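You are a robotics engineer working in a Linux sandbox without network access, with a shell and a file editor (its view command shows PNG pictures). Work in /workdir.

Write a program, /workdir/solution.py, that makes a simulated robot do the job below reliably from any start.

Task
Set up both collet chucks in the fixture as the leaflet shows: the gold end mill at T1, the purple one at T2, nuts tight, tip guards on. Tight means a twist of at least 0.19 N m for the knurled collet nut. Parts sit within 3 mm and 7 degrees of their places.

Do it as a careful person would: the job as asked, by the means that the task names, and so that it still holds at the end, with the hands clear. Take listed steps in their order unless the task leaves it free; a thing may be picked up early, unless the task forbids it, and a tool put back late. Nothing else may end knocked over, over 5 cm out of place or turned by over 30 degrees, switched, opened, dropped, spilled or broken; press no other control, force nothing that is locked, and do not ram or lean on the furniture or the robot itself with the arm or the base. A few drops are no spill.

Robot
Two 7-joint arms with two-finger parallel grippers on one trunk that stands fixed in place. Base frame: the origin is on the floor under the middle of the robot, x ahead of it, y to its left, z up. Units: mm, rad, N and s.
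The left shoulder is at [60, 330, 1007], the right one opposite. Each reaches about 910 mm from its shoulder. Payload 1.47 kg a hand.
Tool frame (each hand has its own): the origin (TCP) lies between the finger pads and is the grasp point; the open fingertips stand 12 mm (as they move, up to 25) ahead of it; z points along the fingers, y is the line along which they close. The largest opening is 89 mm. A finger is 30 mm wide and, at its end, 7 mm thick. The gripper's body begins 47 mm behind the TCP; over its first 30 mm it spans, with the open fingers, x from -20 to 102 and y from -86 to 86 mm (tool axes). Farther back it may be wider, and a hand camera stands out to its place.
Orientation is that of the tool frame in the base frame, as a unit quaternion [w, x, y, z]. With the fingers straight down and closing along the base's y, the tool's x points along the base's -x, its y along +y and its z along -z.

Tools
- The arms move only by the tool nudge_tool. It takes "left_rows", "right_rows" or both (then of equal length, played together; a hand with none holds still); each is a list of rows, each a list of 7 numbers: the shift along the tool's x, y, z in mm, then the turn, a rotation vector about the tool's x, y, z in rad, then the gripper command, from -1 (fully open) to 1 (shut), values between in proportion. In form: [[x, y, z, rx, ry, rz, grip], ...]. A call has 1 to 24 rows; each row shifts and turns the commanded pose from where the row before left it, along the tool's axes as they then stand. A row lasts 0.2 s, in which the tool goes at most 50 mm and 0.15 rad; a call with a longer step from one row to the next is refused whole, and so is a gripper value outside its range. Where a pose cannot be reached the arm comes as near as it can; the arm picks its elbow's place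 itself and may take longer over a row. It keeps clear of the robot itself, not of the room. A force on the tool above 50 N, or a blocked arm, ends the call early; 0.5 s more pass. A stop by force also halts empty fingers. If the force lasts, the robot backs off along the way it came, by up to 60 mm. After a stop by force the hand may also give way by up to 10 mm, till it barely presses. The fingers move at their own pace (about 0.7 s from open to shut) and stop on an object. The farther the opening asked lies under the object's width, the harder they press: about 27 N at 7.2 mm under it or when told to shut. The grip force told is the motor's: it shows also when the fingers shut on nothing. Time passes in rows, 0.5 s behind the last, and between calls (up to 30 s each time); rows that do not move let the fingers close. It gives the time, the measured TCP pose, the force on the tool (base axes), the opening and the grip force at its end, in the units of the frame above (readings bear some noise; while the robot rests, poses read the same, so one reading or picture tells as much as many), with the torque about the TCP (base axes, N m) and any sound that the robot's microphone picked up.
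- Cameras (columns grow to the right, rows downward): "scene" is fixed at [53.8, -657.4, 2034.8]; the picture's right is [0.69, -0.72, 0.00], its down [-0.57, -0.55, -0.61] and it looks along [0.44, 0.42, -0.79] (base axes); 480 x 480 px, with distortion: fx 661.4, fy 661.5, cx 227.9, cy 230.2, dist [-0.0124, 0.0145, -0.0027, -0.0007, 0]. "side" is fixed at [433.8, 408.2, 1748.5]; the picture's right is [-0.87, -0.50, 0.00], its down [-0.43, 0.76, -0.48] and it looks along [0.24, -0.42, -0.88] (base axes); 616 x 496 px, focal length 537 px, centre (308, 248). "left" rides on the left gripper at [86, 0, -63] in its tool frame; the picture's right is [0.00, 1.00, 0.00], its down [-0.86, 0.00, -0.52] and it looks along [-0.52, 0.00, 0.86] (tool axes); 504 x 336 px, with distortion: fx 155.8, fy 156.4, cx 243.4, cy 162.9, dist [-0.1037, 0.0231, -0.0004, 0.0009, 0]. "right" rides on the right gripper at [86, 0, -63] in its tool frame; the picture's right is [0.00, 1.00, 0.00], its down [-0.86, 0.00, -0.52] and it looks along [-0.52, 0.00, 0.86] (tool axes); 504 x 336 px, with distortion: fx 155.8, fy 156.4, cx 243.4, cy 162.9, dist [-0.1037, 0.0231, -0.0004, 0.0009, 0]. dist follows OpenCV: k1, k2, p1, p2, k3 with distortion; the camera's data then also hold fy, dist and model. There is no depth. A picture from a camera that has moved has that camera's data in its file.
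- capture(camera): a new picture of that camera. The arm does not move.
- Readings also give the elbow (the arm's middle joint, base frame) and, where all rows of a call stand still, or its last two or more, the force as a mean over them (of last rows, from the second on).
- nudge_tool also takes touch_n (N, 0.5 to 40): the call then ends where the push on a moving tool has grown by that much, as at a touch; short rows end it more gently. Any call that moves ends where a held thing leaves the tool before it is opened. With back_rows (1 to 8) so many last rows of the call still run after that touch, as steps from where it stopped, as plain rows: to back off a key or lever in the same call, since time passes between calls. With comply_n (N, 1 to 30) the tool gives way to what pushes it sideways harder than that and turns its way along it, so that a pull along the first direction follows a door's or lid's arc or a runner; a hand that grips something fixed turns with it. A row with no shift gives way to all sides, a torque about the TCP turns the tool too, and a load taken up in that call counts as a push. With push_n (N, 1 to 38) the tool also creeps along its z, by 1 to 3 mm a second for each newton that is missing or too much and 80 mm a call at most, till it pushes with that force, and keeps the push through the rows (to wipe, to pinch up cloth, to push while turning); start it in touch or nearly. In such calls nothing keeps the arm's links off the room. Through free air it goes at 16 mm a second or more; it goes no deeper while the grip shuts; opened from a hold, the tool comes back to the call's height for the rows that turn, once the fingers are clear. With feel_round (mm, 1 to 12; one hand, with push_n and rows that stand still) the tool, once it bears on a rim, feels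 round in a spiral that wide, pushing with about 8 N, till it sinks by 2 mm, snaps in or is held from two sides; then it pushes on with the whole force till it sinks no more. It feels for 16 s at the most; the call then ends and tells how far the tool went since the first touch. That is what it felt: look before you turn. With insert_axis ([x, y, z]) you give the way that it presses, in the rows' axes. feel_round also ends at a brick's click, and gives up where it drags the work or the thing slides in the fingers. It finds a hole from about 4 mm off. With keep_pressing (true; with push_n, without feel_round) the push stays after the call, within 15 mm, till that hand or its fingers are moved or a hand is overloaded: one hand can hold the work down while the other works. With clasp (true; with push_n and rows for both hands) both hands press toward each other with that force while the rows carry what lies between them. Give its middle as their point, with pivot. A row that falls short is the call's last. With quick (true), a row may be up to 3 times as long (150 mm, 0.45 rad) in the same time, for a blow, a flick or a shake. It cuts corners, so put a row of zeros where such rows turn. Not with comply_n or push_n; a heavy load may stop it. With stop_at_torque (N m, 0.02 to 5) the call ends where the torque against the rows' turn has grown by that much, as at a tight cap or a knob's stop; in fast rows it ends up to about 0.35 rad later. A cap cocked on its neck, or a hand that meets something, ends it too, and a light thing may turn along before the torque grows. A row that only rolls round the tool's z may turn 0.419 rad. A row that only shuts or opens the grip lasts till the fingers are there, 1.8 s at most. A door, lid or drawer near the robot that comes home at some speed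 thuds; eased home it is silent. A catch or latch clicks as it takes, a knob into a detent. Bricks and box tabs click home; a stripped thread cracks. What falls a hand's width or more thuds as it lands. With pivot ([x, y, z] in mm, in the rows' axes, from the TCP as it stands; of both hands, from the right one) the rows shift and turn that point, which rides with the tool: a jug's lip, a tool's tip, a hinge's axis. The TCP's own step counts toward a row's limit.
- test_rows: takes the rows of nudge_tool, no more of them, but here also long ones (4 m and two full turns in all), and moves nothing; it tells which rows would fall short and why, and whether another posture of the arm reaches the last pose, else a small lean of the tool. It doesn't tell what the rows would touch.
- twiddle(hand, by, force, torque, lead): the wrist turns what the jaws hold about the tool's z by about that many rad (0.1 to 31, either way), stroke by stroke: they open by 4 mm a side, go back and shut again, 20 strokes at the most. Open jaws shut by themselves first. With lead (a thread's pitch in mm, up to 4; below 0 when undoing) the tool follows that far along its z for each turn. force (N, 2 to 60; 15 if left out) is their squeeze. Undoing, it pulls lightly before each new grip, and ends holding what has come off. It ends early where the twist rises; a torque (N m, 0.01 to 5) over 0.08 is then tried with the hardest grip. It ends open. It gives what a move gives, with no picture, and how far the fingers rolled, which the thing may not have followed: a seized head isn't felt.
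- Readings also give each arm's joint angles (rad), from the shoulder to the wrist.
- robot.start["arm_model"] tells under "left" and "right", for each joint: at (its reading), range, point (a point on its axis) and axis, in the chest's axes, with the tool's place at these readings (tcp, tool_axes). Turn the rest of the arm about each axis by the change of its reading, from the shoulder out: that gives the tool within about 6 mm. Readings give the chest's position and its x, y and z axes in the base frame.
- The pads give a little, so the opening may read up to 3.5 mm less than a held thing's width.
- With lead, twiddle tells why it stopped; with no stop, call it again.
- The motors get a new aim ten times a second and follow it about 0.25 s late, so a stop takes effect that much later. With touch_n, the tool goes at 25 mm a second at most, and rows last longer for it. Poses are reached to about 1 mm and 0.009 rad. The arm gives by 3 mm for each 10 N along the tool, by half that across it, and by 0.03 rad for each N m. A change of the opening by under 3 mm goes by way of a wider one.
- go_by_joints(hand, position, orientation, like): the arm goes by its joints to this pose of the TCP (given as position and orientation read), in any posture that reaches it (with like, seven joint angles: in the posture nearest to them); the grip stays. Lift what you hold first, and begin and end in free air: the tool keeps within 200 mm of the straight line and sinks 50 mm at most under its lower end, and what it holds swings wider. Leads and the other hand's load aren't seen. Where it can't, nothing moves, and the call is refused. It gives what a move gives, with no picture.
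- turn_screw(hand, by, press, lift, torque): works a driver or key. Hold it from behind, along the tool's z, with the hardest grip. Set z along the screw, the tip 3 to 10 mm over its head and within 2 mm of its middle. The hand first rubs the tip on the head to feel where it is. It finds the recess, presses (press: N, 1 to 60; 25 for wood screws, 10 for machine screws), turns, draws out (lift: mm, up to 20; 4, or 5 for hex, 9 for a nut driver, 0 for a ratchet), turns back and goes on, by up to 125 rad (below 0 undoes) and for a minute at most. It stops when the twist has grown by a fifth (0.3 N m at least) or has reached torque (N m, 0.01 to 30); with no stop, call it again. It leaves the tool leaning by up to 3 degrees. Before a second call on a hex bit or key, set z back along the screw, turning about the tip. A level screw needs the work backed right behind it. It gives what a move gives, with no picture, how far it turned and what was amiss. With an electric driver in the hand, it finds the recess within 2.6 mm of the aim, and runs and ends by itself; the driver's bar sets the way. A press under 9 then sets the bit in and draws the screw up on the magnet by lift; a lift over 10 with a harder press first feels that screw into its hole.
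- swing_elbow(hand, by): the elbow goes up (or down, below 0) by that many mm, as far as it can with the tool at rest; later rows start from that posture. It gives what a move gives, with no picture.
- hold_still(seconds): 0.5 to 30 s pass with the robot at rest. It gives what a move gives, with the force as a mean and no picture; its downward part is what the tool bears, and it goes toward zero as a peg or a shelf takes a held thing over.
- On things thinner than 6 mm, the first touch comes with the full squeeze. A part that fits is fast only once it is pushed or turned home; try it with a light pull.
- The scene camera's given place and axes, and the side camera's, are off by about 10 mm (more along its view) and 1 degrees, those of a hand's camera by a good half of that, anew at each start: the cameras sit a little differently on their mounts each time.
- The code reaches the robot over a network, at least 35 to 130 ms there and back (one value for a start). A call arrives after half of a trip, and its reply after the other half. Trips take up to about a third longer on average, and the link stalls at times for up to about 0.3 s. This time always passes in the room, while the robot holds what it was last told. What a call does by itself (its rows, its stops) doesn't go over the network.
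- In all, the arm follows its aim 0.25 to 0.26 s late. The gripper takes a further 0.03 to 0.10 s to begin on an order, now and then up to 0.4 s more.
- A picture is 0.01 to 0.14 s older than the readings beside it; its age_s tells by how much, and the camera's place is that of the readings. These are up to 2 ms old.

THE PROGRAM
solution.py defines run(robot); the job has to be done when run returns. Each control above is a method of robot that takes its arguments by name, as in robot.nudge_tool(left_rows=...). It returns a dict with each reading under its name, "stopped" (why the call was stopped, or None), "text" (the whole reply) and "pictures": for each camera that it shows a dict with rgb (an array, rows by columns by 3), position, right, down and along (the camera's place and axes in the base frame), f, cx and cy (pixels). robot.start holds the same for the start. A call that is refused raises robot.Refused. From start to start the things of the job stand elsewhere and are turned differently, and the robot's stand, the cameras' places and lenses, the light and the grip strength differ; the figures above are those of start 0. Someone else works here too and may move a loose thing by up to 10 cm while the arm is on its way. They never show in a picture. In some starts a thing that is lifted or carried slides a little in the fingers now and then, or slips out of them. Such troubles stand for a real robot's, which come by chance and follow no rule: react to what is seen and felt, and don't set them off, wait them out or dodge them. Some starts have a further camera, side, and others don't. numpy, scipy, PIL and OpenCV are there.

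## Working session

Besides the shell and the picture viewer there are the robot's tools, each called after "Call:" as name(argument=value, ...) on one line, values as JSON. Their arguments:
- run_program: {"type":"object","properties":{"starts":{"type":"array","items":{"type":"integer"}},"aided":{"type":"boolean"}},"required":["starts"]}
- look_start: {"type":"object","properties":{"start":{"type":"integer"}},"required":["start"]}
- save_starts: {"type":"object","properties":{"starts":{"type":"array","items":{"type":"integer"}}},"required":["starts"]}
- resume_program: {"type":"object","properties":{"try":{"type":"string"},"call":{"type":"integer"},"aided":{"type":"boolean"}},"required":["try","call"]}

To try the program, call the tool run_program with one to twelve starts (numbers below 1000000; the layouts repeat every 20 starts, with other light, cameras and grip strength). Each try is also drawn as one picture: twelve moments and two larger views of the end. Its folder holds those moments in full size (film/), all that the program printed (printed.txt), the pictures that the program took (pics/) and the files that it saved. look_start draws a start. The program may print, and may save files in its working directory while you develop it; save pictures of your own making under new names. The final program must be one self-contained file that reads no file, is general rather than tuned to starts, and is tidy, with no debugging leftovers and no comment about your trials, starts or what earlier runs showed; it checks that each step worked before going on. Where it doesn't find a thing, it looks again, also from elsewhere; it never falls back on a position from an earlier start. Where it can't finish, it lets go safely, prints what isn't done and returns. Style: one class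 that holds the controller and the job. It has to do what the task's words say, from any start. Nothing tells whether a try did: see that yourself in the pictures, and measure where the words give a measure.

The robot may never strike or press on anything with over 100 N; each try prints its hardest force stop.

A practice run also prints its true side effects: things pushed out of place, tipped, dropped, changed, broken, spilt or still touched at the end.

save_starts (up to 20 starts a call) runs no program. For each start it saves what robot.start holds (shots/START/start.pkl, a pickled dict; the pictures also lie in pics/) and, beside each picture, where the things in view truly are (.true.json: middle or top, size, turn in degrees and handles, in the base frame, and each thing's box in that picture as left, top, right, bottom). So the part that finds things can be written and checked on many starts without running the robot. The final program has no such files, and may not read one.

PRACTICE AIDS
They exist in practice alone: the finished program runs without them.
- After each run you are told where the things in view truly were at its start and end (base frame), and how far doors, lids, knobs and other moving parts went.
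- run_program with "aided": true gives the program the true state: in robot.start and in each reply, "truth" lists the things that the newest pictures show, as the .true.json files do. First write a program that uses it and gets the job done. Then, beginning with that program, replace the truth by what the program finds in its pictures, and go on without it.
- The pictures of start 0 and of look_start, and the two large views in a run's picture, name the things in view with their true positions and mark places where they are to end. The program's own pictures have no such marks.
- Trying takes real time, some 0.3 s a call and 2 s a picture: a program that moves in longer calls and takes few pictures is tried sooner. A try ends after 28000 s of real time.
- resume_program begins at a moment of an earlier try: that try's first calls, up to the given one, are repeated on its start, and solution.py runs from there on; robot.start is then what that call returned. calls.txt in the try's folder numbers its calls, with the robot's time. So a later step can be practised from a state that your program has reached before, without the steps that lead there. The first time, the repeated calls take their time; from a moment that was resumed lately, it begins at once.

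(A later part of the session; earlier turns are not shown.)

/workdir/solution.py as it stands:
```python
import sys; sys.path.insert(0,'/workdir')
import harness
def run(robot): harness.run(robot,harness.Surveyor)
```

```bash
cd /workdir; sed -n 900,1357p sol.py
```

```text
        self.use_nearest(point)
        views = self.look_round(point)
        found = self.on_table(views, kind, point, known)
        direction = wrap(2 * (heading(found.pose[:3, 2]) - self.bearing(point))) / 2
        if self.convincing(found) and lies(found.pose) and abs(direction) < 55:
            views.append(self.look_from(self.middle(found), direction))
            found = self.on_table(views, kind, self.middle(found), known)
        if not self.convincing(found):
            raise Setback('the %s is no longer where it was' % kind.name)
        part.pose = self.nut_pose(views, self.middle(found)) if kind is NUT else found.pose
        if kind in GUARDS:
            part.pose = min(found.pose, self.flipped(found.pose, kind), key=lambda pose: self.openness(views, kind, pose))

    def nut_pose(self, views, point):
        """How a nut stands or lies near a point. It is dark and nearly round every way, so only its edges tell."""
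        spot, shifts, poses = frame((*point[:2], self.table)), box(*[np.arange(-1.5, 2, 0.5)] * 3), []
        contrast = partial(self.outline_contrast, views, NUT.shape)
        for pose in [spot, self.flipped(spot, NUT)] + [self.lying_at(spot, NUT, angle) for angle in range(0, 360, 30)]:
            pose = self.fit_shape(views, NUT.shape, pose, (X, Y), 2, 1).pose
            poses.append(self.climb(contrast, NUT.shape, pose, (X, Y, YAW), 2, 0.2))
        return max(poses, key=lambda pose: contrast(pose) + self.hole_contrast(views, NUT.shape, pose, shifts).max())

    def refine(self, part):
        """Measures a loose part anew from where the hand is, unless it is mostly hidden. Returns the shift.

        One view tells little about the length of a part that lies, so that is moved only across it.
        """
        kind, views = part.kind, [self.look()]
        shape, known, quality = kind.crown, None, 0.3
        if part.support == 'table':
            shape, known, quality = self.telling_shape(kind, part.pose), self.known(without=part), FAINTEST
        open_area, whole_area = [self.matcher(views, shape, part.pose, 0, others)(part.pose)[1] for others in (known, None)]
        if open_area < 0.5 * whole_area:
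            return np.eye(4)
        found = self.fit_shape(views, shape, part.pose, (X, Y), known=known)
        found.kind = kind
        axis = found.pose[:3, 2] * (1, 1, 0) * lies(part.pose)
        along = axis @ (self.middle(found) - self.middle(part))
        found.pose = frame(-along * axis) @ found.pose
        moved = max(np.linalg.norm(self.middle(found) - self.middle(part)) / 10, abs(along) / max(10, kind.height / 5))
        if moved > 1 or not self.convincing(found, quality):
            raise Setback('the %s is no longer where it was' % kind.name)
        shift, part.pose = found.pose @ np.linalg.inv(part.pose), found.pose
        return shift

    def inspect(self, kind, station):
        """Looks from two sides for a part on its station. Returns how far from its seat it stands."""
        seat = self.socket(station) @ lift(kind.seat)
        views = self.look_round(apply(seat, UP * kind.height))
        if kind is CHUCK:
            shifts = box(np.arange(-3, 4), np.arange(-3, 4), np.arange(-4, 17, 0.5))
            found = zip(self.hole_contrast(views, kind.crown, seat, shifts), shifts)
        else:
            fits = [self.fit_shape(views, kind.crown, lift(height) @ seat, (X, Y, Z), 2)
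                    for height in np.linspace(0, kind.entry * 0.75, 4)]
            found = [(fit.quality, (fit.pose - seat)[:3, 3]) for fit in fits]
        found = [(quality, offset) for quality, offset in found if np.hypot(*offset[:2]) < 9 and offset[2] > -9]
        quality, offset = max(found, key=lambda sighting: sighting[0], default=(0, None))
        if quality < kind.proof:
            raise Setback('the %s is not on its station' % kind.name)
        return offset

    # ---------------------------------------------------------------- planning

    def socket(self, station, arm=None):
        """The middle of the rim of T1 (station 0) or T2 (station 1), as an arm has measured it."""
        return (arm or self.arm).fixture @ frame(((0.5 - station) * SOCKET_SPACING, 0, FIXTURE.height))

    def swivel(self, arm, pose):
        """How far the hand is turned from facing away from its shoulder."""
        return wrap(azimuth_of(pose) - self.bearing(pose[:3, 3], arm))

    @staticmethod
    def stretch(arm, pose):
        """How far the wrist is from the shoulder at a tool pose."""
        axis = pose[:3, 2]
        reach = pose[:3, 3] - 247 * axis - arm.shoulder
        across = reach - (reach @ axis) * axis
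        return np.linalg.norm(reach - 76 * across / np.linalg.norm(across))

    def strain(self, arm, pose):
        """How awkward a tool pose is for an arm; infinite where the wrist is out of reach, there or on the way up from there."""
        stretch = max(self.stretch(arm, pose), self.stretch(arm, lift(100) @ pose))
        if stretch > LONGEST_STRETCH:
            return np.inf
        return (max(stretch - 600, 0) / 20) ** 2 + (self.swivel(arm, pose) / 50) ** 2 + max(-arm.side * pose[1, 3], 0) / 40

    def pad_height(self, tilt, gap):
        """How high over the table the pads are when the fingertips touch it."""
        return FINGER_HALF_WIDTH * abs(np.sin(np.radians(tilt))) + (self.finger_geometry(gap)[0] - PAD) * np.cos(np.radians(tilt))

    def over_table(self, pose, gap):
        return apply(pose, self.hand_points(gap))[:, 2].min() - self.table

    def grasps(self, arm, part):
        """Ways to hold a part: the tool's pose, the opening, the cost, and whether the part can be fitted like that."""
        kind, bearing = part.kind, self.bearing(self.middle(part), arm)
        if lies(part.pose):
            yield from self.side_grasps(part)
            yield from self.end_grasps(part)
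        elif part.pose[2, 2] < 0:
            width, grip = kind.side_grips[0]
            point = frame((*self.middle(part)[:2], self.table + max(self.pad_height(55, width) + 2, kind.height - grip)))
            back = np.array([min(kind.rests[0][1] - self.pad_height(-35, width), 0), 0, 0])
            for azimuth in bearing + np.r_[-120:-49:10, 50:121:10]:
                yield Record(pose=tool_at(apply(point @ spin(azimuth), back), azimuth, 55), gap=width, cost=0, fits=False)
        else:
            for tilt, azimuth in itertools.product((24, 28, 32, 36, 42), bearing + np.r_[-90:91:10]):
                pose = tool_at(apply(part.pose, UP * kind.grip), azimuth, tilt)
                yield Record(pose=pose, gap=kind.width, cost=(tilt - 24) / 8, fits=True)

    def side_grasps(self, part):
        """Ways to hold a part that lies. The hand may tilt along the part and roll round it, as long as the pads bite."""
        kind, axis = part.kind, part.pose[:3, 2]
        tilts, rolls = (-30, -22, -15, -10, 0, 15, 25, 35, 45), (0, -10, 10, -15, 15, -25, 25)
        for (width, grip), turn, tilt, roll in itertools.product(kind.side_grips, (0, 180), tilts, rolls):
            rolled = frame(apply(part.pose, UP * grip), Rotation.from_rotvec(axis * np.radians(roll)).as_matrix())
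            pose = rolled @ tool_at((0, 0, 0), heading(axis) + turn, tilt)
            rise = max(-self.over_table(pose, width), 0) / rolled[2, 2]
            bite = self.pad_height(tilt, width) - rise
            x, y, _ = np.abs(apply(np.linalg.inv(pose) @ part.pose, kind.shape.points)).T
            if bite > 1.8 and not np.any((x < FINGER_HALF_WIDTH + 7) & (y > width / 2 + 4)):
                spare = (width, grip) != kind.side_grips[0]
                firm = not spare and bite > min(0.85 * kind.radius, 7.5)
                yield Record(pose=frame(rise * rolled[:3, 2]) @ pose, gap=width,
                             cost=abs(tilt + 15) / 15 + abs(roll) / 10 + 15 / bite + 2 * spare,
                             fits=firm and 0 < self.slope(np.linalg.inv(pose) @ part.pose) < 81)

    def end_grasps(self, part):
        """Ways to hold a part that lies by its two ends, to move it away from what it has rolled against."""
        width, middle = part.kind.height, self.middle(part)
        for turn, tilt, aside in itertools.product((-90, 90), (-25, -12, 0, 12, 25, 40), (-12, -6, 0, 6, 12)):
            pose = tool_at(middle, heading(part.pose[:3, 2]) + turn, tilt) @ frame((aside, 0, 0))
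            pose = lift(max(-self.over_table(pose, width), 0)) @ pose
            x, _, z = apply(np.linalg.inv(pose), middle)
            if width < OPEN - 13 and abs(x) < FINGER_HALF_WIDTH - 2 and z < self.finger_geometry(width)[0] - 2:
                yield Record(pose=pose, gap=width, cost=3 + width / part.kind.radius + abs(x) / 6, fits=False)

    @staticmethod
    def slope(hold):
        """The tilt that the tool has when the part that it holds is upright."""
        return np.degrees(np.arctan2(hold[0, 2], -hold[2, 2]))

    def placing(self, hold, foot, azimuth, lean=0.0):
        """The tool pose that puts the held part's foot at a point, with the part leaning towards the azimuth."""
        pose = tool_at(foot, azimuth, self.slope(hold) - lean)
        return frame(foot - (pose @ hold)[:3, 3]) @ pose

    def cost(self, arm, pose, opening, columns):
        """What speaks against a tool pose: the arm's strain, and nearness to the columns."""
        strain = self.strain(arm, pose)
        room = self.clearance(apply(pose, self.hand_points(opening)), columns) if np.isfinite(strain) else 0
        return strain + (max(22 - room, 0) / 6) ** 2 if room > 2 else np.inf

    def plans(self, part, station):
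        """Grasps, best first, each with its arm and the tool's place at the station, or None if it needs a second grasp."""
        columns, plans = self.obstacles(without=part), []
        for arm in self.arms:
            seat = apply(self.socket(station, arm), UP * part.kind.seat)
            beside = columns[np.linalg.norm(columns[:, :2] - seat[:2], axis=1) > 30]
            for grasp in self.grasps(arm, part):
                grasp.arm, grasp.opening, grasp.place = arm, grasp.gap + (13 if lies(part.pose) else 20), None
                grasp.cost += self.cost(arm, grasp.pose, grasp.opening, columns)
                if grasp.fits and np.isfinite(grasp.cost):
                    places = [self.placing(np.linalg.inv(grasp.pose) @ part.pose, seat, self.bearing(seat, arm) + turn)
                              for turn in ((0, -10, 10, -20, 20) if lies(part.pose) else (0,))]
                    costs = [self.cost(arm, place, grasp.opening, beside) for place in places]
                    grasp.place = places[np.argmin(costs)]
                grasp.cost += 12 if grasp.place is None else min(costs)
                plans.append(grasp)
        return sorted((plan for plan in plans if np.isfinite(plan.cost)), key=lambda plan: plan.cost)

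    def plan(self, part, station):
        """The best grasp that its arm can reach."""
        for plan in self.plans(part, station)[:25]:
            self.use(plan.arm)
            way = [lift(80) @ plan.pose, plan.pose, lift(80) @ plan.pose]
            if self.in_reach(way + ([lift(125) @ plan.place, plan.place] if part.pose[2, 2] > 0.7 else [])):
                return plan
        raise Setback('there is no way to grasp the ' + part.kind.name)

    def resting_place(self):
        """A tool pose that lays the held part on a free spot, turned so that a second grasp can bring it upright."""
        part, kind, columns, places = self.load, self.load.kind, self.obstacles(), []
        lying, tool = part.pose, part.grasp
        if not lies(part.pose):
            lying = self.lying_at(frame(self.table * UP), kind, 180)
            tool = self.placing(part.hold, lying[:3, 3], 0, -90)
        origin = frame((*apply(lying, UP * kind.height / 2)[:2], self.table)) @ spin(heading(lying[:3, 2]))
        width, grip = kind.side_grips[0]
        for spot in box(np.arange(-170, 1, 28), np.arange(-40, 401, 40) * self.arm.side, [0]) + self.arm.fixture[:3, 3]:
            for azimuth in self.bearing(spot) + np.array((-100, -70, 70, 100)):
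                move = frame(spot) @ spin(azimuth) @ np.linalg.inv(origin)
                place, second = move @ tool, tool_at(apply(move @ lying, UP * grip) + 12 * UP, azimuth, -15)
                cost = sum(self.cost(self.arm, pose, max(width + 40, part.gap + 16), columns) for pose in (place, second))
                if np.isfinite(cost) and self.clearance(apply(move @ lying, kind.shape.points), columns) > 25:
                    way_there = step_between(self.arm.aim, place)
                    places.append((cost + np.linalg.norm(way_there[:3]) / 150 + np.linalg.norm(way_there[3:]) / 2, place))
        for _, place in sorted(places, key=lambda place: place[0])[:25]:
            if self.in_reach([lift(60) @ self.arm.aim, lift(80) @ place, place]):
                return place
        raise Setback('there is no room to lay the %s down' % kind.name)

    # ---------------------------------------------------------------- handling

    def check_load(self):
        if self.load and self.gap() < self.load.gap - 4:
            raise Setback('the %s slipped out of the fingers' % self.load.kind.name)

    def close_on(self, kind, width):
        self.set_opening(0)
        if abs(self.gap() - width) > 3:
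            self.set_opening(width + 20)
            raise Setback('the fingers missed the ' + kind.name)

    def pick(self, part, plan):
        """Comes down on a part, measuring it on the way, and grips it. A thin one is taken with the tips on the table."""
        self.travel(self.raised(lift(55) @ plan.pose))
        grasp = self.refine(part) @ plan.pose
        self.set_opening(plan.opening)
        self.go(self.raised(lift(25) @ grasp, plan.opening), stride=15)
        grasp = self.refine(part) @ grasp
        skims = self.over_table(grasp, plan.gap) < 1
        self.go(lift(7 * skims) @ grasp, stride=5, touch_n=10)
        if np.linalg.norm(apply(self.refine(part), grasp[:3, 3]) - grasp[:3, 3]) > 3:
            raise Setback('the %s is moving' % part.kind.name)
        if skims:
            self.touch(lift(-5) @ grasp, 3, stride=1)
            level = self.over_table(self.pose(), self.gap())
            if level > 4:
                raise Setback('the fingers landed on something')
            part.pose = lift(level) @ part.pose
            self.play([lift(level) @ grasp], trust=0)
        self.close_on(part.kind, plan.gap)
        part.grasp, part.gap, part.hold = self.pose(), self.gap(), np.linalg.inv(self.pose()) @ part.pose
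        part.hold[1, 3] -= apply(part.hold, UP * part.kind.height / 2)[1]
        self.load = part

    def release(self):
        """Takes off any push, lets go of what the fingers hold and draws the hand up."""
        gap, self.load = self.load.gap if self.load else self.gap(), None
        if self.pose()[2, 3] > self.arm.aim[2, 3] + 3:
            self.play([self.pose()], trust=0)
        self.set_opening(gap + 16)
        self.withdraw()

    def put_down(self, place):
        """Lowers the held part until it or the hand touches, and lets it go."""
        part = self.load
        self.travel(lift(self.headroom([place], self.outline())) @ place)
        self.touch(lift(-4) @ place, 6, stride=2)
        part.pose = self.pose() @ part.hold
        self.release()

    def withdraw(self):
        self.go(self.raised(lift(20) @ self.arm.aim), stride=15)
        self.set_opening(OPEN)

    def carry_to(self, place):
        """Brings the held part low over the open bench to the front of its station, where a fall would do least harm."""
        if self.load.support != 'station':
            point = place[:3, 3] - 120 * spin(azimuth_of(place))[:3, 0]
            pose = tool_at((*point[:2], self.table), azimuth_of(place), min(self.slope(self.load.hold), 30))
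            self.go(*self.route(lift(self.headroom([pose], self.outline())) @ pose)[:-1], stride=30, trust=0.7)
            self.check_load()

    def insert(self, station, azimuth):
        """Lowers the held part onto its station by touch, feeling round for the way in if it meets a rim, and lets it go."""
        part, kind = self.load, self.load.kind
        seat = apply(self.socket(station), UP * kind.seat)
        place = self.placing(part.hold, seat, azimuth)
        self.carry_to(place)
        self.travel(lift(kind.entry + 22) @ place)
        self.go(lift(kind.entry + 16) @ place, stride=4)
        self.touch(lift(-8) @ place, 12)
        if self.pose()[2, 3] - place[2, 3] > kind.entered:
            self.play([self.arm.aim] * 2, trust=1, feel_round=4, push_n=10, insert_axis=(-self.arm.aim[2, :3]).tolist())
            self.check_load()
        if self.pose()[2, 3] - place[2, 3] > max(kind.entered, 13):
            raise Setback('the %s did not go in' % kind.name)
        self.release()

    def let_go(self):
        """After a setback, puts what the hand still holds back where it was, and draws the hand up as far as it can."""
        if self.load:
            with suppress(*self.troubles):
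                self.check_load()
                self.put_down(self.load.grasp)
        with suppress(*self.troubles):
            if self.arm.opening == 0:
                self.release()
            else:
                self.withdraw()

    # ------------------------------------------------------------------- steps

    def fetch(self, part, station):
        """Takes a part into the hand so that it can be fitted, turning it on the table first if need be. Returns the plan."""
        for _ in range(3):
            if part.support == 'table':
                self.examine(part)
            plan = self.plan(part, station)
            self.pick(part, plan)
            if plan.place is not None:
                return plan
            self.put_down(self.resting_place())
            part.support = 'table'
        raise Setback('the %s could not be turned upright' % part.kind.name)

    def fit(self, kind, station):
        """Brings a part of this kind to its station, and looks whether it sits there."""
        parts = [part for part in self.loose if part.kind is kind]
        if not parts:
            raise Setback('no %s was found' % kind.name)
        seat = self.socket(station) @ lift(kind.seat)
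        part = min(parts, key=lambda part: np.linalg.norm(self.middle(part) - seat[:3, 3]) + 500 * (part.pose[2, 2] < 0.7))
        plan = self.fetch(part, station)
        self.attempt(self.insert, station, azimuth_of(plan.place))
        part.pose, part.support = seat, None
        offset = self.inspect(kind, station)
        part.pose, part.support = frame(offset) @ seat, 'station'
        if np.linalg.norm(offset) > (12 if kind is CHUCK else 4):
            raise Setback('the %s does not sit right' % kind.name)
        part.pose = seat
        self.loose = [other for other in self.loose if other is not part]
        self.fitted.append(part)

    def take_hold(self, kind, station, height):
        """Grips a fitted part that stands so far over its seat, at the start of a clockwise stroke."""
        point = apply(self.socket(station), UP * (kind.seat + height + kind.grip))
        grasp = tool_at(point, self.bearing(point) + 45, 28)
        self.travel(self.raised(grasp))
        self.set_opening(kind.width + 14)
        self.go(grasp, stride=10)
        self.close_on(kind, kind.width)

    def turn(self, station, degrees, stride, sink=0.0, **options):
        """Turns the gripped part clockwise round its station. Returns why it stopped, if it did."""
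        return self.play(arc(self.arm.aim, self.socket(station)[:3, 3], -degrees, stride, sink), trust=0, **options)

    def go_back(self, kind, station, height):
        """Opens the fingers, swings them back for the next stroke and grips again."""
        point = apply(self.socket(station), UP * (kind.seat + height + kind.grip))
        self.set_opening(kind.width + 14)
        azimuth = self.bearing(point) + 45
        swing = arc(self.arm.aim, point, wrap(azimuth - azimuth_of(self.arm.aim)), 7.5)
        self.go(*swing[:-1], tool_at(point, azimuth, 28), trust=0.4)
        self.close_on(kind, kind.width)

    def twist(self, station):
        """The torque with which the gripped part resists being turned clockwise."""
        lever = (self.pose()[:3, 3] - self.socket(station)[:3, 3]) / 1000
        return self.reading('moment')[2] + np.cross(lever, self.reading('wrist_force'))[2]

    def feel_for_keys(self, station):
        """Turns the gripped chuck bit by bit under a light push, by a quarter at most. Returns whether it met the keys.

        It has met them when it sinks, or when it will not turn even after it is eased up over a snag.
        """
        self.go(lift(-4) @ self.arm.aim, trust=0)
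        level = self.pose()[2, 3]
        for _ in range(9):
            caught = self.turn(station, 10, 1.5, stop_at_torque=0.3)
            if self.pose()[2, 3] < level - 2.5:
                return True
            if caught:
                self.go(lift(3) @ self.arm.aim, trust=0)
                return bool(self.turn(station, 7, 1.5, stop_at_torque=0.3))
        return False

    def key_in(self, station):
        """Turns a chuck until its slots drop over the socket's keys, and pushes it home."""
        self.use_nearest(self.socket(station)[:3, 3])
        self.take_hold(CHUCK, station, 4)
        for _ in range(5):
            if self.feel_for_keys(station):
                self.turn(station, -1.5, 1)
                self.touch(lift(-10) @ self.arm.aim, 12)
                break
            self.go_back(CHUCK, station, 4)
        self.release()
        if self.inspect(CHUCK, station)[2] > 2.5:
            raise Setback('the chuck did not drop onto its keys')

    def tighten(self, station):
        """Runs a nut down stroke by stroke, then turns it on in small steps until the twist shows it tight."""
        self.use_nearest(self.socket(station)[:3, 3])
        self.take_hold(NUT, station, 0)
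        for quarter in range(1, 4 * NUT_TURNS + 7):
            if self.turn(station, 90, 4, NUT_PITCH / 4, stop_at_torque=0.2):
                break
            self.go_back(NUT, station, -NUT_PITCH * min(quarter / 4, NUT_TURNS))
        self.go_back(NUT, station, -NUT_PITCH * NUT_TURNS)
        twist = 0.0
        for _ in range(20):
            self.turn(station, 4, 2)
            twist = max(twist, self.twist(station))
            if twist > NUT_TWIST:
                break
        self.release()
        if twist < LEAST_TWIST or self.inspect(NUT, station)[2] > 2.5 - NUT_PITCH * NUT_TURNS:
            raise Setback('the nut did not get tight')

    # ----------------------------------------------------------------- the job

    @staticmethod
    def report(text):
        print(text)

    def attempt(self, step, *arguments):
        """Tries a step once, and lets go if it fails. Returns whether it worked."""
        try:
            step(*arguments)
            return True
        except self.troubles as setback:
            self.report(setback)
            self.let_go()
            return False

    def retry(self, step, *arguments):
        return any(self.attempt(step, *arguments) for _ in range(3))

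    def persist(self, step, *arguments):
        """Tries a step until it works, looking over the bench again after each setback. Returns whether it did."""
        for turn in (0, 0, 25, -25, 0, 40, -40, 0, 15, -15):
            if (self.surveyed or self.attempt(self.survey, turn)) and self.attempt(step, *arguments):
                return True
            self.surveyed = False
        return False

    def steps(self):
        """The leaflet's steps, each with its name, its method and that method's arguments, of which the station is the last."""
        steps = [step for station in (0, 1)
                 for step in (('chuck', self.fit, CHUCK, station), ('chuck keyed', self.key_in, station))]
        steps += [(kinds[station].name, self.fit, kinds[station], station) for kinds in (COLLETS, MILLS) for station in (0, 1)]
        steps += [step for station in (1, 0)
                  for step in (('nut', self.fit, NUT, station), ('nut tight', self.tighten, station))]
        return steps + [(GUARDS[station].name, self.fit, GUARDS[station], station) for station in (0, 1)]

    def run(self):
        undone = self.steps()
        try:
            self.get_bearings()
            given_up = set()
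            for step in self.steps():
                if step[-1] not in given_up and self.persist(*step[1:]):
                    undone.remove(step)
                else:
                    given_up.add(step[-1])
            self.retry(self.park)
        except self.troubles as setback:
            self.report(setback)
        if undone:
            print('Not done: ' + ', '.join('T%d %s' % (station + 1, name) for name, *_, station in undone))


def run(robot):
    ChuckSetter(robot).run()
```

```bash
cd /workdir; cp sol.py solution.py; cp sol.py old/sol_041.py
```

```text
(no output)
```

Call:
run_program(starts=[43,53,54,55,56,57,58,59,60,61,62,64])

```text
start 43: the program ran to its end; ended at 854 s after 492 calls; force stops 0; side effects: none; picture: runs/041_start43/film.png
truly, at the start (base frame, mm): collet chuck middle [730.0, 251.0, 807.0], turned -51.0 degrees; yellow ringed collet middle [576.0, -183.0, 758.0], turned 74.0 degrees; gold coated end mill middle [719.0, -214.0, 779.0], turned 101.0 degrees; yellow tip guard middle [538.0, -289.0, 752.0], turned 67.0 degrees; collet chuck middle [695.0, 169.0, 807.0], turned -9.0 degrees; blue ringed collet middle [560.0, -229.0, 758.0], turned 82.0 degrees; purple coated end mill middle [730.0, -269.0, 782.0], turned 141.0 degrees; blue tip guard middle [650.0, -251.0, 752.0], turned 67.0 degrees; knurled collet nut middle [583.0, 134.0, 751.0], turned 118.0 degrees; knurled collet nut middle [535.0, 288.0, 751.0], turned 71.0 degrees; chuck stand middle [712.0, 210.0, 777.0], turned -113.0 degrees
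truly, at the end (base frame, mm): collet chuck middle [723.0, -115.0, 817.0], turned 88.0 degrees; yellow ringed collet middle [723.0, 6.0, 868.0], turned 37.0 degrees; gold coated end mill middle [723.0, 5.0, 883.0], turned 114.0 degrees; yellow tip guard middle [723.0, 6.0, 906.0], turned 90.0 degrees; collet chuck middle [723.0, 6.0, 817.0], turned -92.0 degrees; blue ringed collet middle [723.0, -115.0, 868.0], turned 83.0 degrees; purple coated end mill middle [724.0, -115.0, 886.0], turned 153.0 degrees; blue tip guard middle [724.0, -114.0, 913.0], turned 78.0 degrees; knurled collet nut middle [723.0, 6.0, 876.0], turned 112.0 degrees; knurled collet nut middle [723.0, -115.0, 876.0], turned 44.0 degrees; chuck stand middle [712.0, 210.0, 777.0], turned -113.0 degrees; end mill stand middle [724.0, -242.0, 755.0], turned -79.0 degrees

start 53: the program ran to its end; ended at 808 s after 470 calls; force stops 0; side effects: none; picture: runs/041_start53/film.png
truly, at the start (base frame, mm): collet chuck middle [689.0, 226.0, 807.0], turned -44.0 degrees; yellow ringed collet middle [661.0, -195.0, 758.0], turned 126.0 degrees; gold coated end mill middle [742.0, -283.0, 779.0], turned 65.0 degrees; yellow tip guard middle [601.0, -341.0, 752.0], turned 56.0 degrees; collet chuck middle [663.0, 140.0, 807.0], turned -2.0 degrees; blue ringed collet middle [719.0, -220.0, 758.0], turned 92.0 degrees; purple coated end mill middle [718.0, -334.0, 782.0], turned 105.0 degrees; blue tip guard middle [640.0, -336.0, 752.0], turned 63.0 degrees; knurled collet nut middle [546.0, 152.0, 751.0], turned 91.0 degrees; knurled collet nut middle [552.0, 285.0, 751.0], turned 110.0 degrees
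truly, at the end (base frame, mm): collet chuck middle [723.0, -115.0, 817.0], turned -92.0 degrees; yellow ringed collet middle [723.0, 5.0, 868.0], turned 131.0 degrees; gold coated end mill middle [723.0, 5.0, 883.0], turned 102.0 degrees; yellow tip guard middle [723.0, 4.0, 906.0], turned 86.0 degrees; collet chuck middle [723.0, 5.0, 817.0], turned -92.0 degrees; blue ringed collet middle [724.0, -115.0, 868.0], turned 28.0 degrees; purple coated end mill middle [723.0, -115.0, 886.0], turned 120.0 degrees; blue tip guard middle [723.0, -114.0, 913.0], turned 85.0 degrees; knurled collet nut middle [723.0, 5.0, 876.0], turned 84.0 degrees; knurled collet nut middle [723.0, -115.0, 876.0], turned 85.0 degrees; chuck stand middle [676.0, 183.0, 777.0], turned -106.0 degrees; end mill stand middle [730.0, -307.0, 755.0], turned -116.0 degrees

start 54: the program ran to its end; ended at 1035 s after 605 calls; force stops 0; side effects: none; picture: runs/041_start54/film.png
truly, at the start (base frame, mm): collet chuck middle [705.0, 298.0, 807.0], turned 3.0 degrees; yellow ringed collet middle [574.0, -166.0, 758.0], turned 92.0 degrees; gold coated end mill middle [750.0, -363.0, 779.0], turned 62.0 degrees; yellow tip guard middle [621.0, -207.0, 752.0], turned 62.0 degrees; collet chuck middle [751.0, 221.0, 807.0], turned 45.0 degrees; blue ringed collet middle [668.0, -257.0, 758.0], turned 54.0 degrees; purple coated end mill middle [723.0, -413.0, 782.0], turned 102.0 degrees; blue tip guard middle [618.0, -295.0, 752.0], turned 70.0 degrees; knurled collet nut middle [608.0, 53.0, 751.0], turned 89.0 degrees; knurled collet nut middle [564.0, 183.0, 751.0], turned 86.0 degrees
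truly, at the end (base frame, mm): collet chuck middle [723.0, -115.0, 817.0], turned -92.0 degrees; yellow ringed collet middle [724.0, 5.0, 868.0], turned 88.0 degrees; gold coated end mill middle [724.0, 5.0, 883.0], turned 99.0 degrees; yellow tip guard middle [724.0, 5.0, 906.0], turned 76.0 degrees; collet chuck middle [723.0, 5.0, 817.0], turned 88.0 degrees; blue ringed collet middle [723.0, -115.0, 868.0], turned 151.0 degrees; purple coated end mill middle [723.0, -115.0, 886.0], turned 119.0 degrees; blue tip guard middle [723.0, -115.0, 913.0], turned 89.0 degrees; knurled collet nut middle [723.0, -115.0, 876.0], turned 71.0 degrees; knurled collet nut middle [723.0, 5.0, 876.0], turned 82.0 degrees; chuck stand middle [728.0, 260.0, 777.0], turned -59.0 degrees; end mill stand middle [737.0, -386.0, 755.0], turned -118.0 degrees
the blue collet slipped out of the fingers
the blue collet is not on its station
stopped in row 7 (right hand): the held thing left the tool; the commanded pose is now the measured one
the gold end mill is not on its station
stopped in row 9 (right hand): the held thing left the tool; the commanded pose is now the measured one
the nut is not on its station

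start 55: the program ran to its end; ended at 809 s after 471 calls; force stops 0; side effects: none; picture: runs/041_start55/film.png
truly, at the start (base frame, mm): collet chuck middle [702.0, 326.0, 807.0], turned -28.0 degrees; yellow ringed collet middle [566.0, -199.0, 758.0], turned 102.0 degrees; gold coated end mill middle [766.0, -236.0, 779.0], turned 104.0 degrees; yellow tip guard middle [635.0, -214.0, 752.0], turned 63.0 degrees; collet chuck middle [702.0, 236.0, 807.0], turned 14.0 degrees; blue ringed collet middle [733.0, -366.0, 758.0], turned 75.0 degrees; purple coated end mill middle [780.0, -291.0, 782.0], turned 144.0 degrees; blue tip guard middle [641.0, -283.0, 752.0], turned 119.0 degrees; knurled collet nut middle [564.0, 110.0, 751.0], turned 104.0 degrees; knurled collet nut middle [703.0, 128.0, 751.0], turned 112.0 degrees; chuck stand middle [702.0, 281.0, 777.0], turned -90.0 degrees
truly, at the end (base frame, mm): collet chuck middle [723.0, -115.0, 817.0], turned -92.0 degrees; yellow ringed collet middle [723.0, 6.0, 868.0], turned 112.0 degrees; gold coated end mill middle [723.0, 6.0, 883.0], turned 122.0 degrees; yellow tip guard middle [722.0, 6.0, 906.0], turned 64.0 degrees; collet chuck middle [723.0, 6.0, 817.0], turned -92.0 degrees; blue ringed collet middle [723.0, -115.0, 868.0], turned 75.0 degrees; purple coated end mill middle [723.0, -115.0, 886.0], turned 158.0 degrees; blue tip guard middle [722.0, -116.0, 913.0], turned 131.0 degrees; knurled collet nut middle [723.0, 6.0, 876.0], turned 104.0 degrees; knurled collet nut middle [723.0, -115.0, 876.0], turned 119.0 degrees; chuck stand middle [702.0, 281.0, 777.0], turned -90.0 degrees; end mill stand middle [772.0, -263.0, 755.0], turned -76.0 degrees

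start 56: the program ran to its end; ended at 813 s after 479 calls; force stops 0; side effects: none; picture: runs/041_start56/film.png
truly, at the start (base frame, mm): collet chuck middle [687.0, 313.0, 807.0], turned 4.0 degrees; yellow ringed collet middle [551.0, -171.0, 758.0], turned 80.0 degrees; gold coated end mill middle [767.0, -305.0, 779.0], turned 103.0 degrees; yellow tip guard middle [592.0, -234.0, 752.0], turned 85.0 degrees; collet chuck middle [735.0, 237.0, 807.0], turned 46.0 degrees; blue ringed collet middle [701.0, -392.0, 758.0], turned 62.0 degrees; purple coated end mill middle [780.0, -359.0, 782.0], turned 143.0 degrees; blue tip guard middle [658.0, -231.0, 752.0], turned 53.0 degrees; knurled collet nut middle [600.0, 69.0, 751.0], turned 76.0 degrees; knurled collet nut middle [696.0, 133.0, 751.0], turned 98.0 degrees
truly, at the end (base frame, mm): collet chuck middle [723.0, -115.0, 817.0], turned -92.0 degrees; yellow ringed collet middle [724.0, 5.0, 868.0], turned 88.0 degrees; gold coated end mill middle [723.0, 5.0, 883.0], turned 115.0 degrees; yellow tip guard middle [723.0, 5.0, 906.0], turned 101.0 degrees; collet chuck middle [723.0, 5.0, 817.0], turned -92.0 degrees; blue ringed collet middle [724.0, -115.0, 868.0], turned 88.0 degrees; purple coated end mill middle [724.0, -115.0, 886.0], turned 164.0 degrees; blue tip guard middle [723.0, -115.0, 913.0], turned 60.0 degrees; knurled collet nut middle [723.0, -115.0, 876.0], turned 62.0 degrees; knurled collet nut middle [723.0, 5.0, 876.0], turned 67.0 degrees; chuck stand middle [711.0, 275.0, 777.0], turned -58.0 degrees; end mill stand middle [773.0, -332.0, 755.0], turned -76.0 degrees

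start 57: the program ran to its end; ended at 890 s after 519 calls; force stops 0; side effects: none; picture: runs/041_start57/film.png
truly, at the start (base frame, mm): collet chuck middle [749.0, 284.0, 807.0], turned -47.0 degrees; yellow ringed collet middle [720.0, -263.0, 758.0], turned 126.0 degrees; gold coated end mill middle [731.0, -368.0, 779.0], turned 85.0 degrees; yellow tip guard middle [648.0, -293.0, 752.0], turned 72.0 degrees; collet chuck middle [720.0, 198.0, 807.0], turned -5.0 degrees; blue ringed collet middle [518.0, -267.0, 758.0], turned 74.0 degrees; purple coated end mill middle [727.0, -423.0, 782.0], turned 125.0 degrees; blue tip guard middle [671.0, -248.0, 752.0], turned 124.0 degrees; knurled collet nut middle [543.0, 157.0, 751.0], turned 56.0 degrees; knurled collet nut middle [543.0, 239.0, 751.0], turned 107.0 degrees; chuck stand middle [734.0, 241.0, 777.0], turned -109.0 degrees
truly, at the end (base frame, mm): collet chuck middle [723.0, -114.0, 817.0], turned -92.0 degrees; yellow ringed collet middle [724.0, 5.0, 868.0], turned 145.0 degrees; gold coated end mill middle [724.0, 4.0, 883.0], turned 113.0 degrees; yellow tip guard middle [724.0, 4.0, 906.0], turned 55.0 degrees; collet chuck middle [723.0, 5.0, 817.0], turned -92.0 degrees; blue ringed collet middle [724.0, -114.0, 868.0], turned 88.0 degrees; purple coated end mill middle [723.0, -114.0, 886.0], turned 146.0 degrees; blue tip guard middle [724.0, -114.0, 913.0], turned 133.0 degrees; knurled collet nut middle [723.0, 5.0, 876.0], turned 48.0 degrees; knurled collet nut middle [723.0, -114.0, 876.0], turned 117.0 degrees; chuck stand middle [734.0, 241.0, 777.0], turned -109.0 degrees; end mill stand middle [729.0, -392.0, 755.0], turned -96.0 degrees

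start 58: the program ran to its end; ended at 933 s after 547 calls; force stops 0; side effects: none; picture: runs/041_start58/film.png
truly, at the start (base frame, mm): collet chuck middle [726.0, 285.0, 807.0], turned -30.0 degrees; yellow ringed collet middle [580.0, -176.0, 758.0], turned 56.0 degrees; gold coated end mill middle [738.0, -281.0, 779.0], turned 56.0 degrees; yellow tip guard middle [541.0, -283.0, 752.0], turned 98.0 degrees; collet chuck middle [722.0, 195.0, 807.0], turned 12.0 degrees; blue ringed collet middle [681.0, -397.0, 758.0], turned 71.0 degrees; purple coated end mill middle [707.0, -327.0, 782.0], turned 96.0 degrees; blue tip guard middle [625.0, -363.0, 752.0], turned 119.0 degrees; knurled collet nut middle [612.0, 70.0, 751.0], turned 95.0 degrees; knurled collet nut middle [553.0, 264.0, 751.0], turned 92.0 degrees; chuck stand middle [724.0, 240.0, 777.0], turned -92.0 degrees
truly, at the end (base frame, mm): collet chuck middle [723.0, -115.0, 817.0], turned 88.0 degrees; yellow ringed collet middle [723.0, 6.0, 868.0], turned -14.0 degrees; gold coated end mill middle [723.0, 6.0, 883.0], turned 57.0 degrees; yellow tip guard middle [723.0, 5.0, 906.0], turned 139.0 degrees; collet chuck middle [723.0, 6.0, 817.0], turned -92.0 degrees; blue ringed collet middle [724.0, -116.0, 868.0], turned 59.0 degrees; purple coated end mill middle [724.0, -116.0, 886.0], turned 113.0 degrees; blue tip guard middle [724.0, -115.0, 913.0], turned 139.0 degrees; knurled collet nut middle [723.0, -115.0, 876.0], turned 76.0 degrees; knurled collet nut middle [723.0, 6.0, 876.0], turned 83.0 degrees; chuck stand middle [724.0, 240.0, 777.0], turned -92.0 degrees; end mill stand middle [723.0, -304.0, 755.0], turned -124.0 degrees
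stopped in row 7 (right hand): the held thing left the tool; the commanded pose is now the measured one
the yellow collet is not on its station

start 59: the program ran to its end; ended at 906 s after 517 calls; force stops 0; side effects: none; picture: runs/041_start59/film.png
truly, at the start (base frame, mm): collet chuck middle [741.0, 270.0, 807.0], turned -16.0 degrees; yellow ringed collet middle [624.0, -234.0, 758.0], turned 100.0 degrees; gold coated end mill middle [722.0, -249.0, 779.0], turned 79.0 degrees; yellow tip guard middle [526.0, -316.0, 752.0], turned 57.0 degrees; collet chuck middle [760.0, 182.0, 807.0], turned 26.0 degrees; blue ringed collet middle [623.0, -382.0, 758.0], turned 103.0 degrees; purple coated end mill middle [712.0, -304.0, 782.0], turned 119.0 degrees; blue tip guard middle [685.0, -382.0, 752.0], turned 121.0 degrees; knurled collet nut middle [600.0, 100.0, 751.0], turned 117.0 degrees; knurled collet nut middle [552.0, 275.0, 751.0], turned 61.0 degrees; chuck stand middle [750.0, 226.0, 777.0], turned -78.0 degrees; end mill stand middle [717.0, -276.0, 755.0], turned -101.0 degrees
truly, at the end (base frame, mm): collet chuck middle [723.0, -115.0, 817.0], turned -92.0 degrees; yellow ringed collet middle [723.0, 5.0, 868.0], turned 118.0 degrees; gold coated end mill middle [723.0, 5.0, 883.0], turned 106.0 degrees; yellow tip guard middle [722.0, 5.0, 906.0], turned 82.0 degrees; collet chuck middle [723.0, 6.0, 817.0], turned -92.0 degrees; blue ringed collet middle [723.0, -115.0, 868.0], turned 118.0 degrees; purple coated end mill middle [723.0, -114.0, 886.0], turned 133.0 degrees; blue tip guard middle [723.0, -114.0, 913.0], turned 145.0 degrees; knurled collet nut middle [723.0, -115.0, 876.0], turned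 97.0 degrees; knurled collet nut middle [723.0, 6.0, 876.0], turned 38.0 degrees; end mill stand middle [716.0, -276.0, 755.0], turned -102.0 degrees; chuck stand middle [750.0, 226.0, 777.0], turned -78.0 degrees
the blue collet slipped out of the fingers
the blue collet is not on its station

start 60: the program ran to its end; ended at 961 s after 569 calls; force stops 0; side effects: none; picture: runs/041_start60/film.png
truly, at the start (base frame, mm): collet chuck middle [738.0, 304.0, 807.0], turned -31.0 degrees; yellow ringed collet middle [518.0, -161.0, 758.0], turned 101.0 degrees; gold coated end mill middle [781.0, -280.0, 779.0], turned 64.0 degrees; yellow tip guard middle [635.0, -163.0, 752.0], turned 75.0 degrees; collet chuck middle [732.0, 214.0, 807.0], turned 11.0 degrees; blue ringed collet middle [649.0, -376.0, 758.0], turned 120.0 degrees; purple coated end mill middle [756.0, -331.0, 782.0], turned 104.0 degrees; blue tip guard middle [576.0, -360.0, 752.0], turned 78.0 degrees; knurled collet nut middle [583.0, 102.0, 751.0], turned 82.0 degrees; knurled collet nut middle [575.0, 280.0, 751.0], turned 75.0 degrees; chuck stand middle [735.0, 259.0, 777.0], turned -93.0 degrees
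truly, at the end (base frame, mm): collet chuck middle [723.0, -114.0, 817.0], turned 88.0 degrees; yellow ringed collet middle [723.0, 6.0, 868.0], turned 98.0 degrees; gold coated end mill middle [724.0, 6.0, 883.0], turned 103.0 degrees; yellow tip guard middle [724.0, 6.0, 906.0], turned 97.0 degrees; collet chuck middle [723.0, 6.0, 817.0], turned -92.0 degrees; blue ringed collet middle [723.0, -114.0, 868.0], turned 138.0 degrees; purple coated end mill middle [723.0, -114.0, 886.0], turned 119.0 degrees; blue tip guard middle [723.0, -114.0, 913.0], turned 98.0 degrees; knurled collet nut middle [723.0, -114.0, 876.0], turned 67.0 degrees; knurled collet nut middle [723.0, 6.0, 876.0], turned 52.0 degrees; chuck stand middle [735.0, 259.0, 777.0], turned -93.0 degrees; end mill stand middle [768.0, -305.0, 755.0], turned -116.0 degrees
stopped in row 7 (right hand): the held thing left the tool; the commanded pose is now the measured one
the yellow collet is not on its station
the yellow tip guard slipped out of the fingers
the yellow tip guard is not on its station

start 61: the program ran to its end; ended at 985 s after 618 calls; force stops 0; side effects: none; picture: runs/041_start61/film.png
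truly, at the start (base frame, mm): collet chuck middle [738.0, 273.0, 807.0], turned -50.0 degrees; yellow ringed collet middle [657.0, -187.0, 758.0], turned 111.0 degrees; gold coated end mill middle [778.0, -322.0, 779.0], turned 70.0 degrees; yellow tip guard middle [605.0, -226.0, 752.0], turned 76.0 degrees; collet chuck middle [705.0, 189.0, 807.0], turned -8.0 degrees; blue ringed collet middle [606.0, -288.0, 758.0], turned 103.0 degrees; purple coated end mill middle [759.0, -374.0, 782.0], turned 110.0 degrees; blue tip guard middle [595.0, -338.0, 752.0], turned 75.0 degrees; knurled collet nut middle [569.0, 105.0, 751.0], turned 114.0 degrees; knurled collet nut middle [529.0, 232.0, 751.0], turned 97.0 degrees; chuck stand middle [722.0, 231.0, 777.0], turned -112.0 degrees
truly, at the end (base frame, mm): collet chuck middle [723.0, -115.0, 817.0], turned 88.0 degrees; yellow ringed collet middle [723.0, 4.0, 868.0], turned 123.0 degrees; gold coated end mill middle [723.0, 4.0, 883.0], turned 105.0 degrees; yellow tip guard middle [723.0, 4.0, 906.0], turned 96.0 degrees; collet chuck middle [723.0, 5.0, 817.0], turned -92.0 degrees; blue ringed collet middle [723.0, -114.0, 868.0], turned 75.0 degrees; purple coated end mill middle [723.0, -115.0, 886.0], turned 130.0 degrees; blue tip guard middle [723.0, -115.0, 913.0], turned 93.0 degrees; knurled collet nut middle [723.0, -115.0, 876.0], turned 37.0 degrees; knurled collet nut middle [723.0, 5.0, 876.0], turned 79.0 degrees; chuck stand middle [722.0, 231.0, 777.0], turned -112.0 degrees; end mill stand middle [768.0, -348.0, 755.0], turned -110.0 degrees
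stopped in row 13 (right hand): the held thing left the tool; the commanded pose is now the measured one
the nut is not on its station
stopped in row 7 (right hand): the held thing left the tool; the commanded pose is now the measured one
the nut is not on its station
stopped in row 9 (left hand): the held thing left the tool; the commanded pose is now the measured one
the nut is not on its station

start 62: the program ran to its end; ended at 921 s after 561 calls; force stops 0; side effects: none; picture: runs/041_start62/film.png
truly, at the start (base frame, mm): collet chuck middle [676.0, 313.0, 807.0], turned -41.0 degrees; yellow ringed collet middle [623.0, -201.0, 758.0], turned 98.0 degrees; gold coated end mill middle [710.0, -264.0, 779.0], turned 91.0 degrees; yellow tip guard middle [572.0, -297.0, 752.0], turned 100.0 degrees; collet chuck middle [656.0, 226.0, 807.0], turned 1.0 degrees; blue ringed collet middle [636.0, -255.0, 758.0], turned 114.0 degrees; purple coated end mill middle [711.0, -320.0, 782.0], turned 131.0 degrees; blue tip guard middle [546.0, -389.0, 752.0], turned 63.0 degrees; knurled collet nut middle [626.0, 42.0, 751.0], turned 111.0 degrees; knurled collet nut middle [564.0, 253.0, 751.0], turned 91.0 degrees
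truly, at the end (base frame, mm): collet chuck middle [723.0, -115.0, 817.0], turned 89.0 degrees; yellow ringed collet middle [723.0, 5.0, 868.0], turned 38.0 degrees; gold coated end mill middle [723.0, 5.0, 883.0], turned 111.0 degrees; yellow tip guard middle [723.0, 5.0, 906.0], turned 124.0 degrees; collet chuck middle [723.0, 5.0, 817.0], turned -92.0 degrees; blue ringed collet middle [723.0, -115.0, 868.0], turned 113.0 degrees; purple coated end mill middle [723.0, -115.0, 886.0], turned 147.0 degrees; blue tip guard middle [723.0, -115.0, 913.0], turned 105.0 degrees; knurled collet nut middle [723.0, -115.0, 876.0], turned 105.0 degrees; knurled collet nut middle [723.0, 5.0, 876.0], turned 78.0 degrees; chuck stand middle [666.0, 269.0, 777.0], turned -103.0 degrees; end mill stand middle [710.0, -292.0, 755.0], turned -89.0 degrees
stopped in row 9 (right hand): the held thing left the tool; the commanded pose is now the measured one
the nut is not on its station
the blue tip guard slipped out of the fingers
the blue tip guard is not on its station

start 64: the program ran to its end; ended at 918 s after 530 calls; force stops 0; side effects: none; picture: runs/041_start64/film.png
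truly, at the start (base frame, mm): collet chuck middle [650.0, 251.0, 807.0], turned -19.0 degrees; yellow ringed collet middle [653.0, -302.0, 758.0], turned 107.0 degrees; gold coated end mill middle [740.0, -349.0, 779.0], turned 112.0 degrees; yellow tip guard middle [587.0, -200.0, 752.0], turned 72.0 degrees; collet chuck middle [664.0, 162.0, 807.0], turned 23.0 degrees; blue ringed collet middle [656.0, -365.0, 758.0], turned 101.0 degrees; purple coated end mill middle [761.0, -401.0, 782.0], turned 152.0 degrees; blue tip guard middle [673.0, -236.0, 752.0], turned 117.0 degrees; knurled collet nut middle [525.0, 109.0, 751.0], turned 85.0 degrees; knurled collet nut middle [547.0, 281.0, 751.0], turned 66.0 degrees
truly, at the end (base frame, mm): collet chuck middle [723.0, -115.0, 817.0], turned 88.0 degrees; yellow ringed collet middle [723.0, 5.0, 868.0], turned 69.0 degrees; gold coated end mill middle [723.0, 5.0, 883.0], turned 119.0 degrees; yellow tip guard middle [723.0, 5.0, 906.0], turned 90.0 degrees; collet chuck middle [723.0, 5.0, 817.0], turned -92.0 degrees; blue ringed collet middle [724.0, -115.0, 868.0], turned 119.0 degrees; purple coated end mill middle [723.0, -115.0, 886.0], turned 172.0 degrees; blue tip guard middle [724.0, -115.0, 913.0], turned 124.0 degrees; knurled collet nut middle [723.0, -115.0, 876.0], turned 66.0 degrees; knurled collet nut middle [723.0, 5.0, 876.0], turned 48.0 degrees; chuck stand middle [657.0, 206.0, 777.0], turned -81.0 degrees; end mill stand middle [750.0, -375.0, 755.0], turned -68.0 degrees
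the chuck did not drop onto its keys
```

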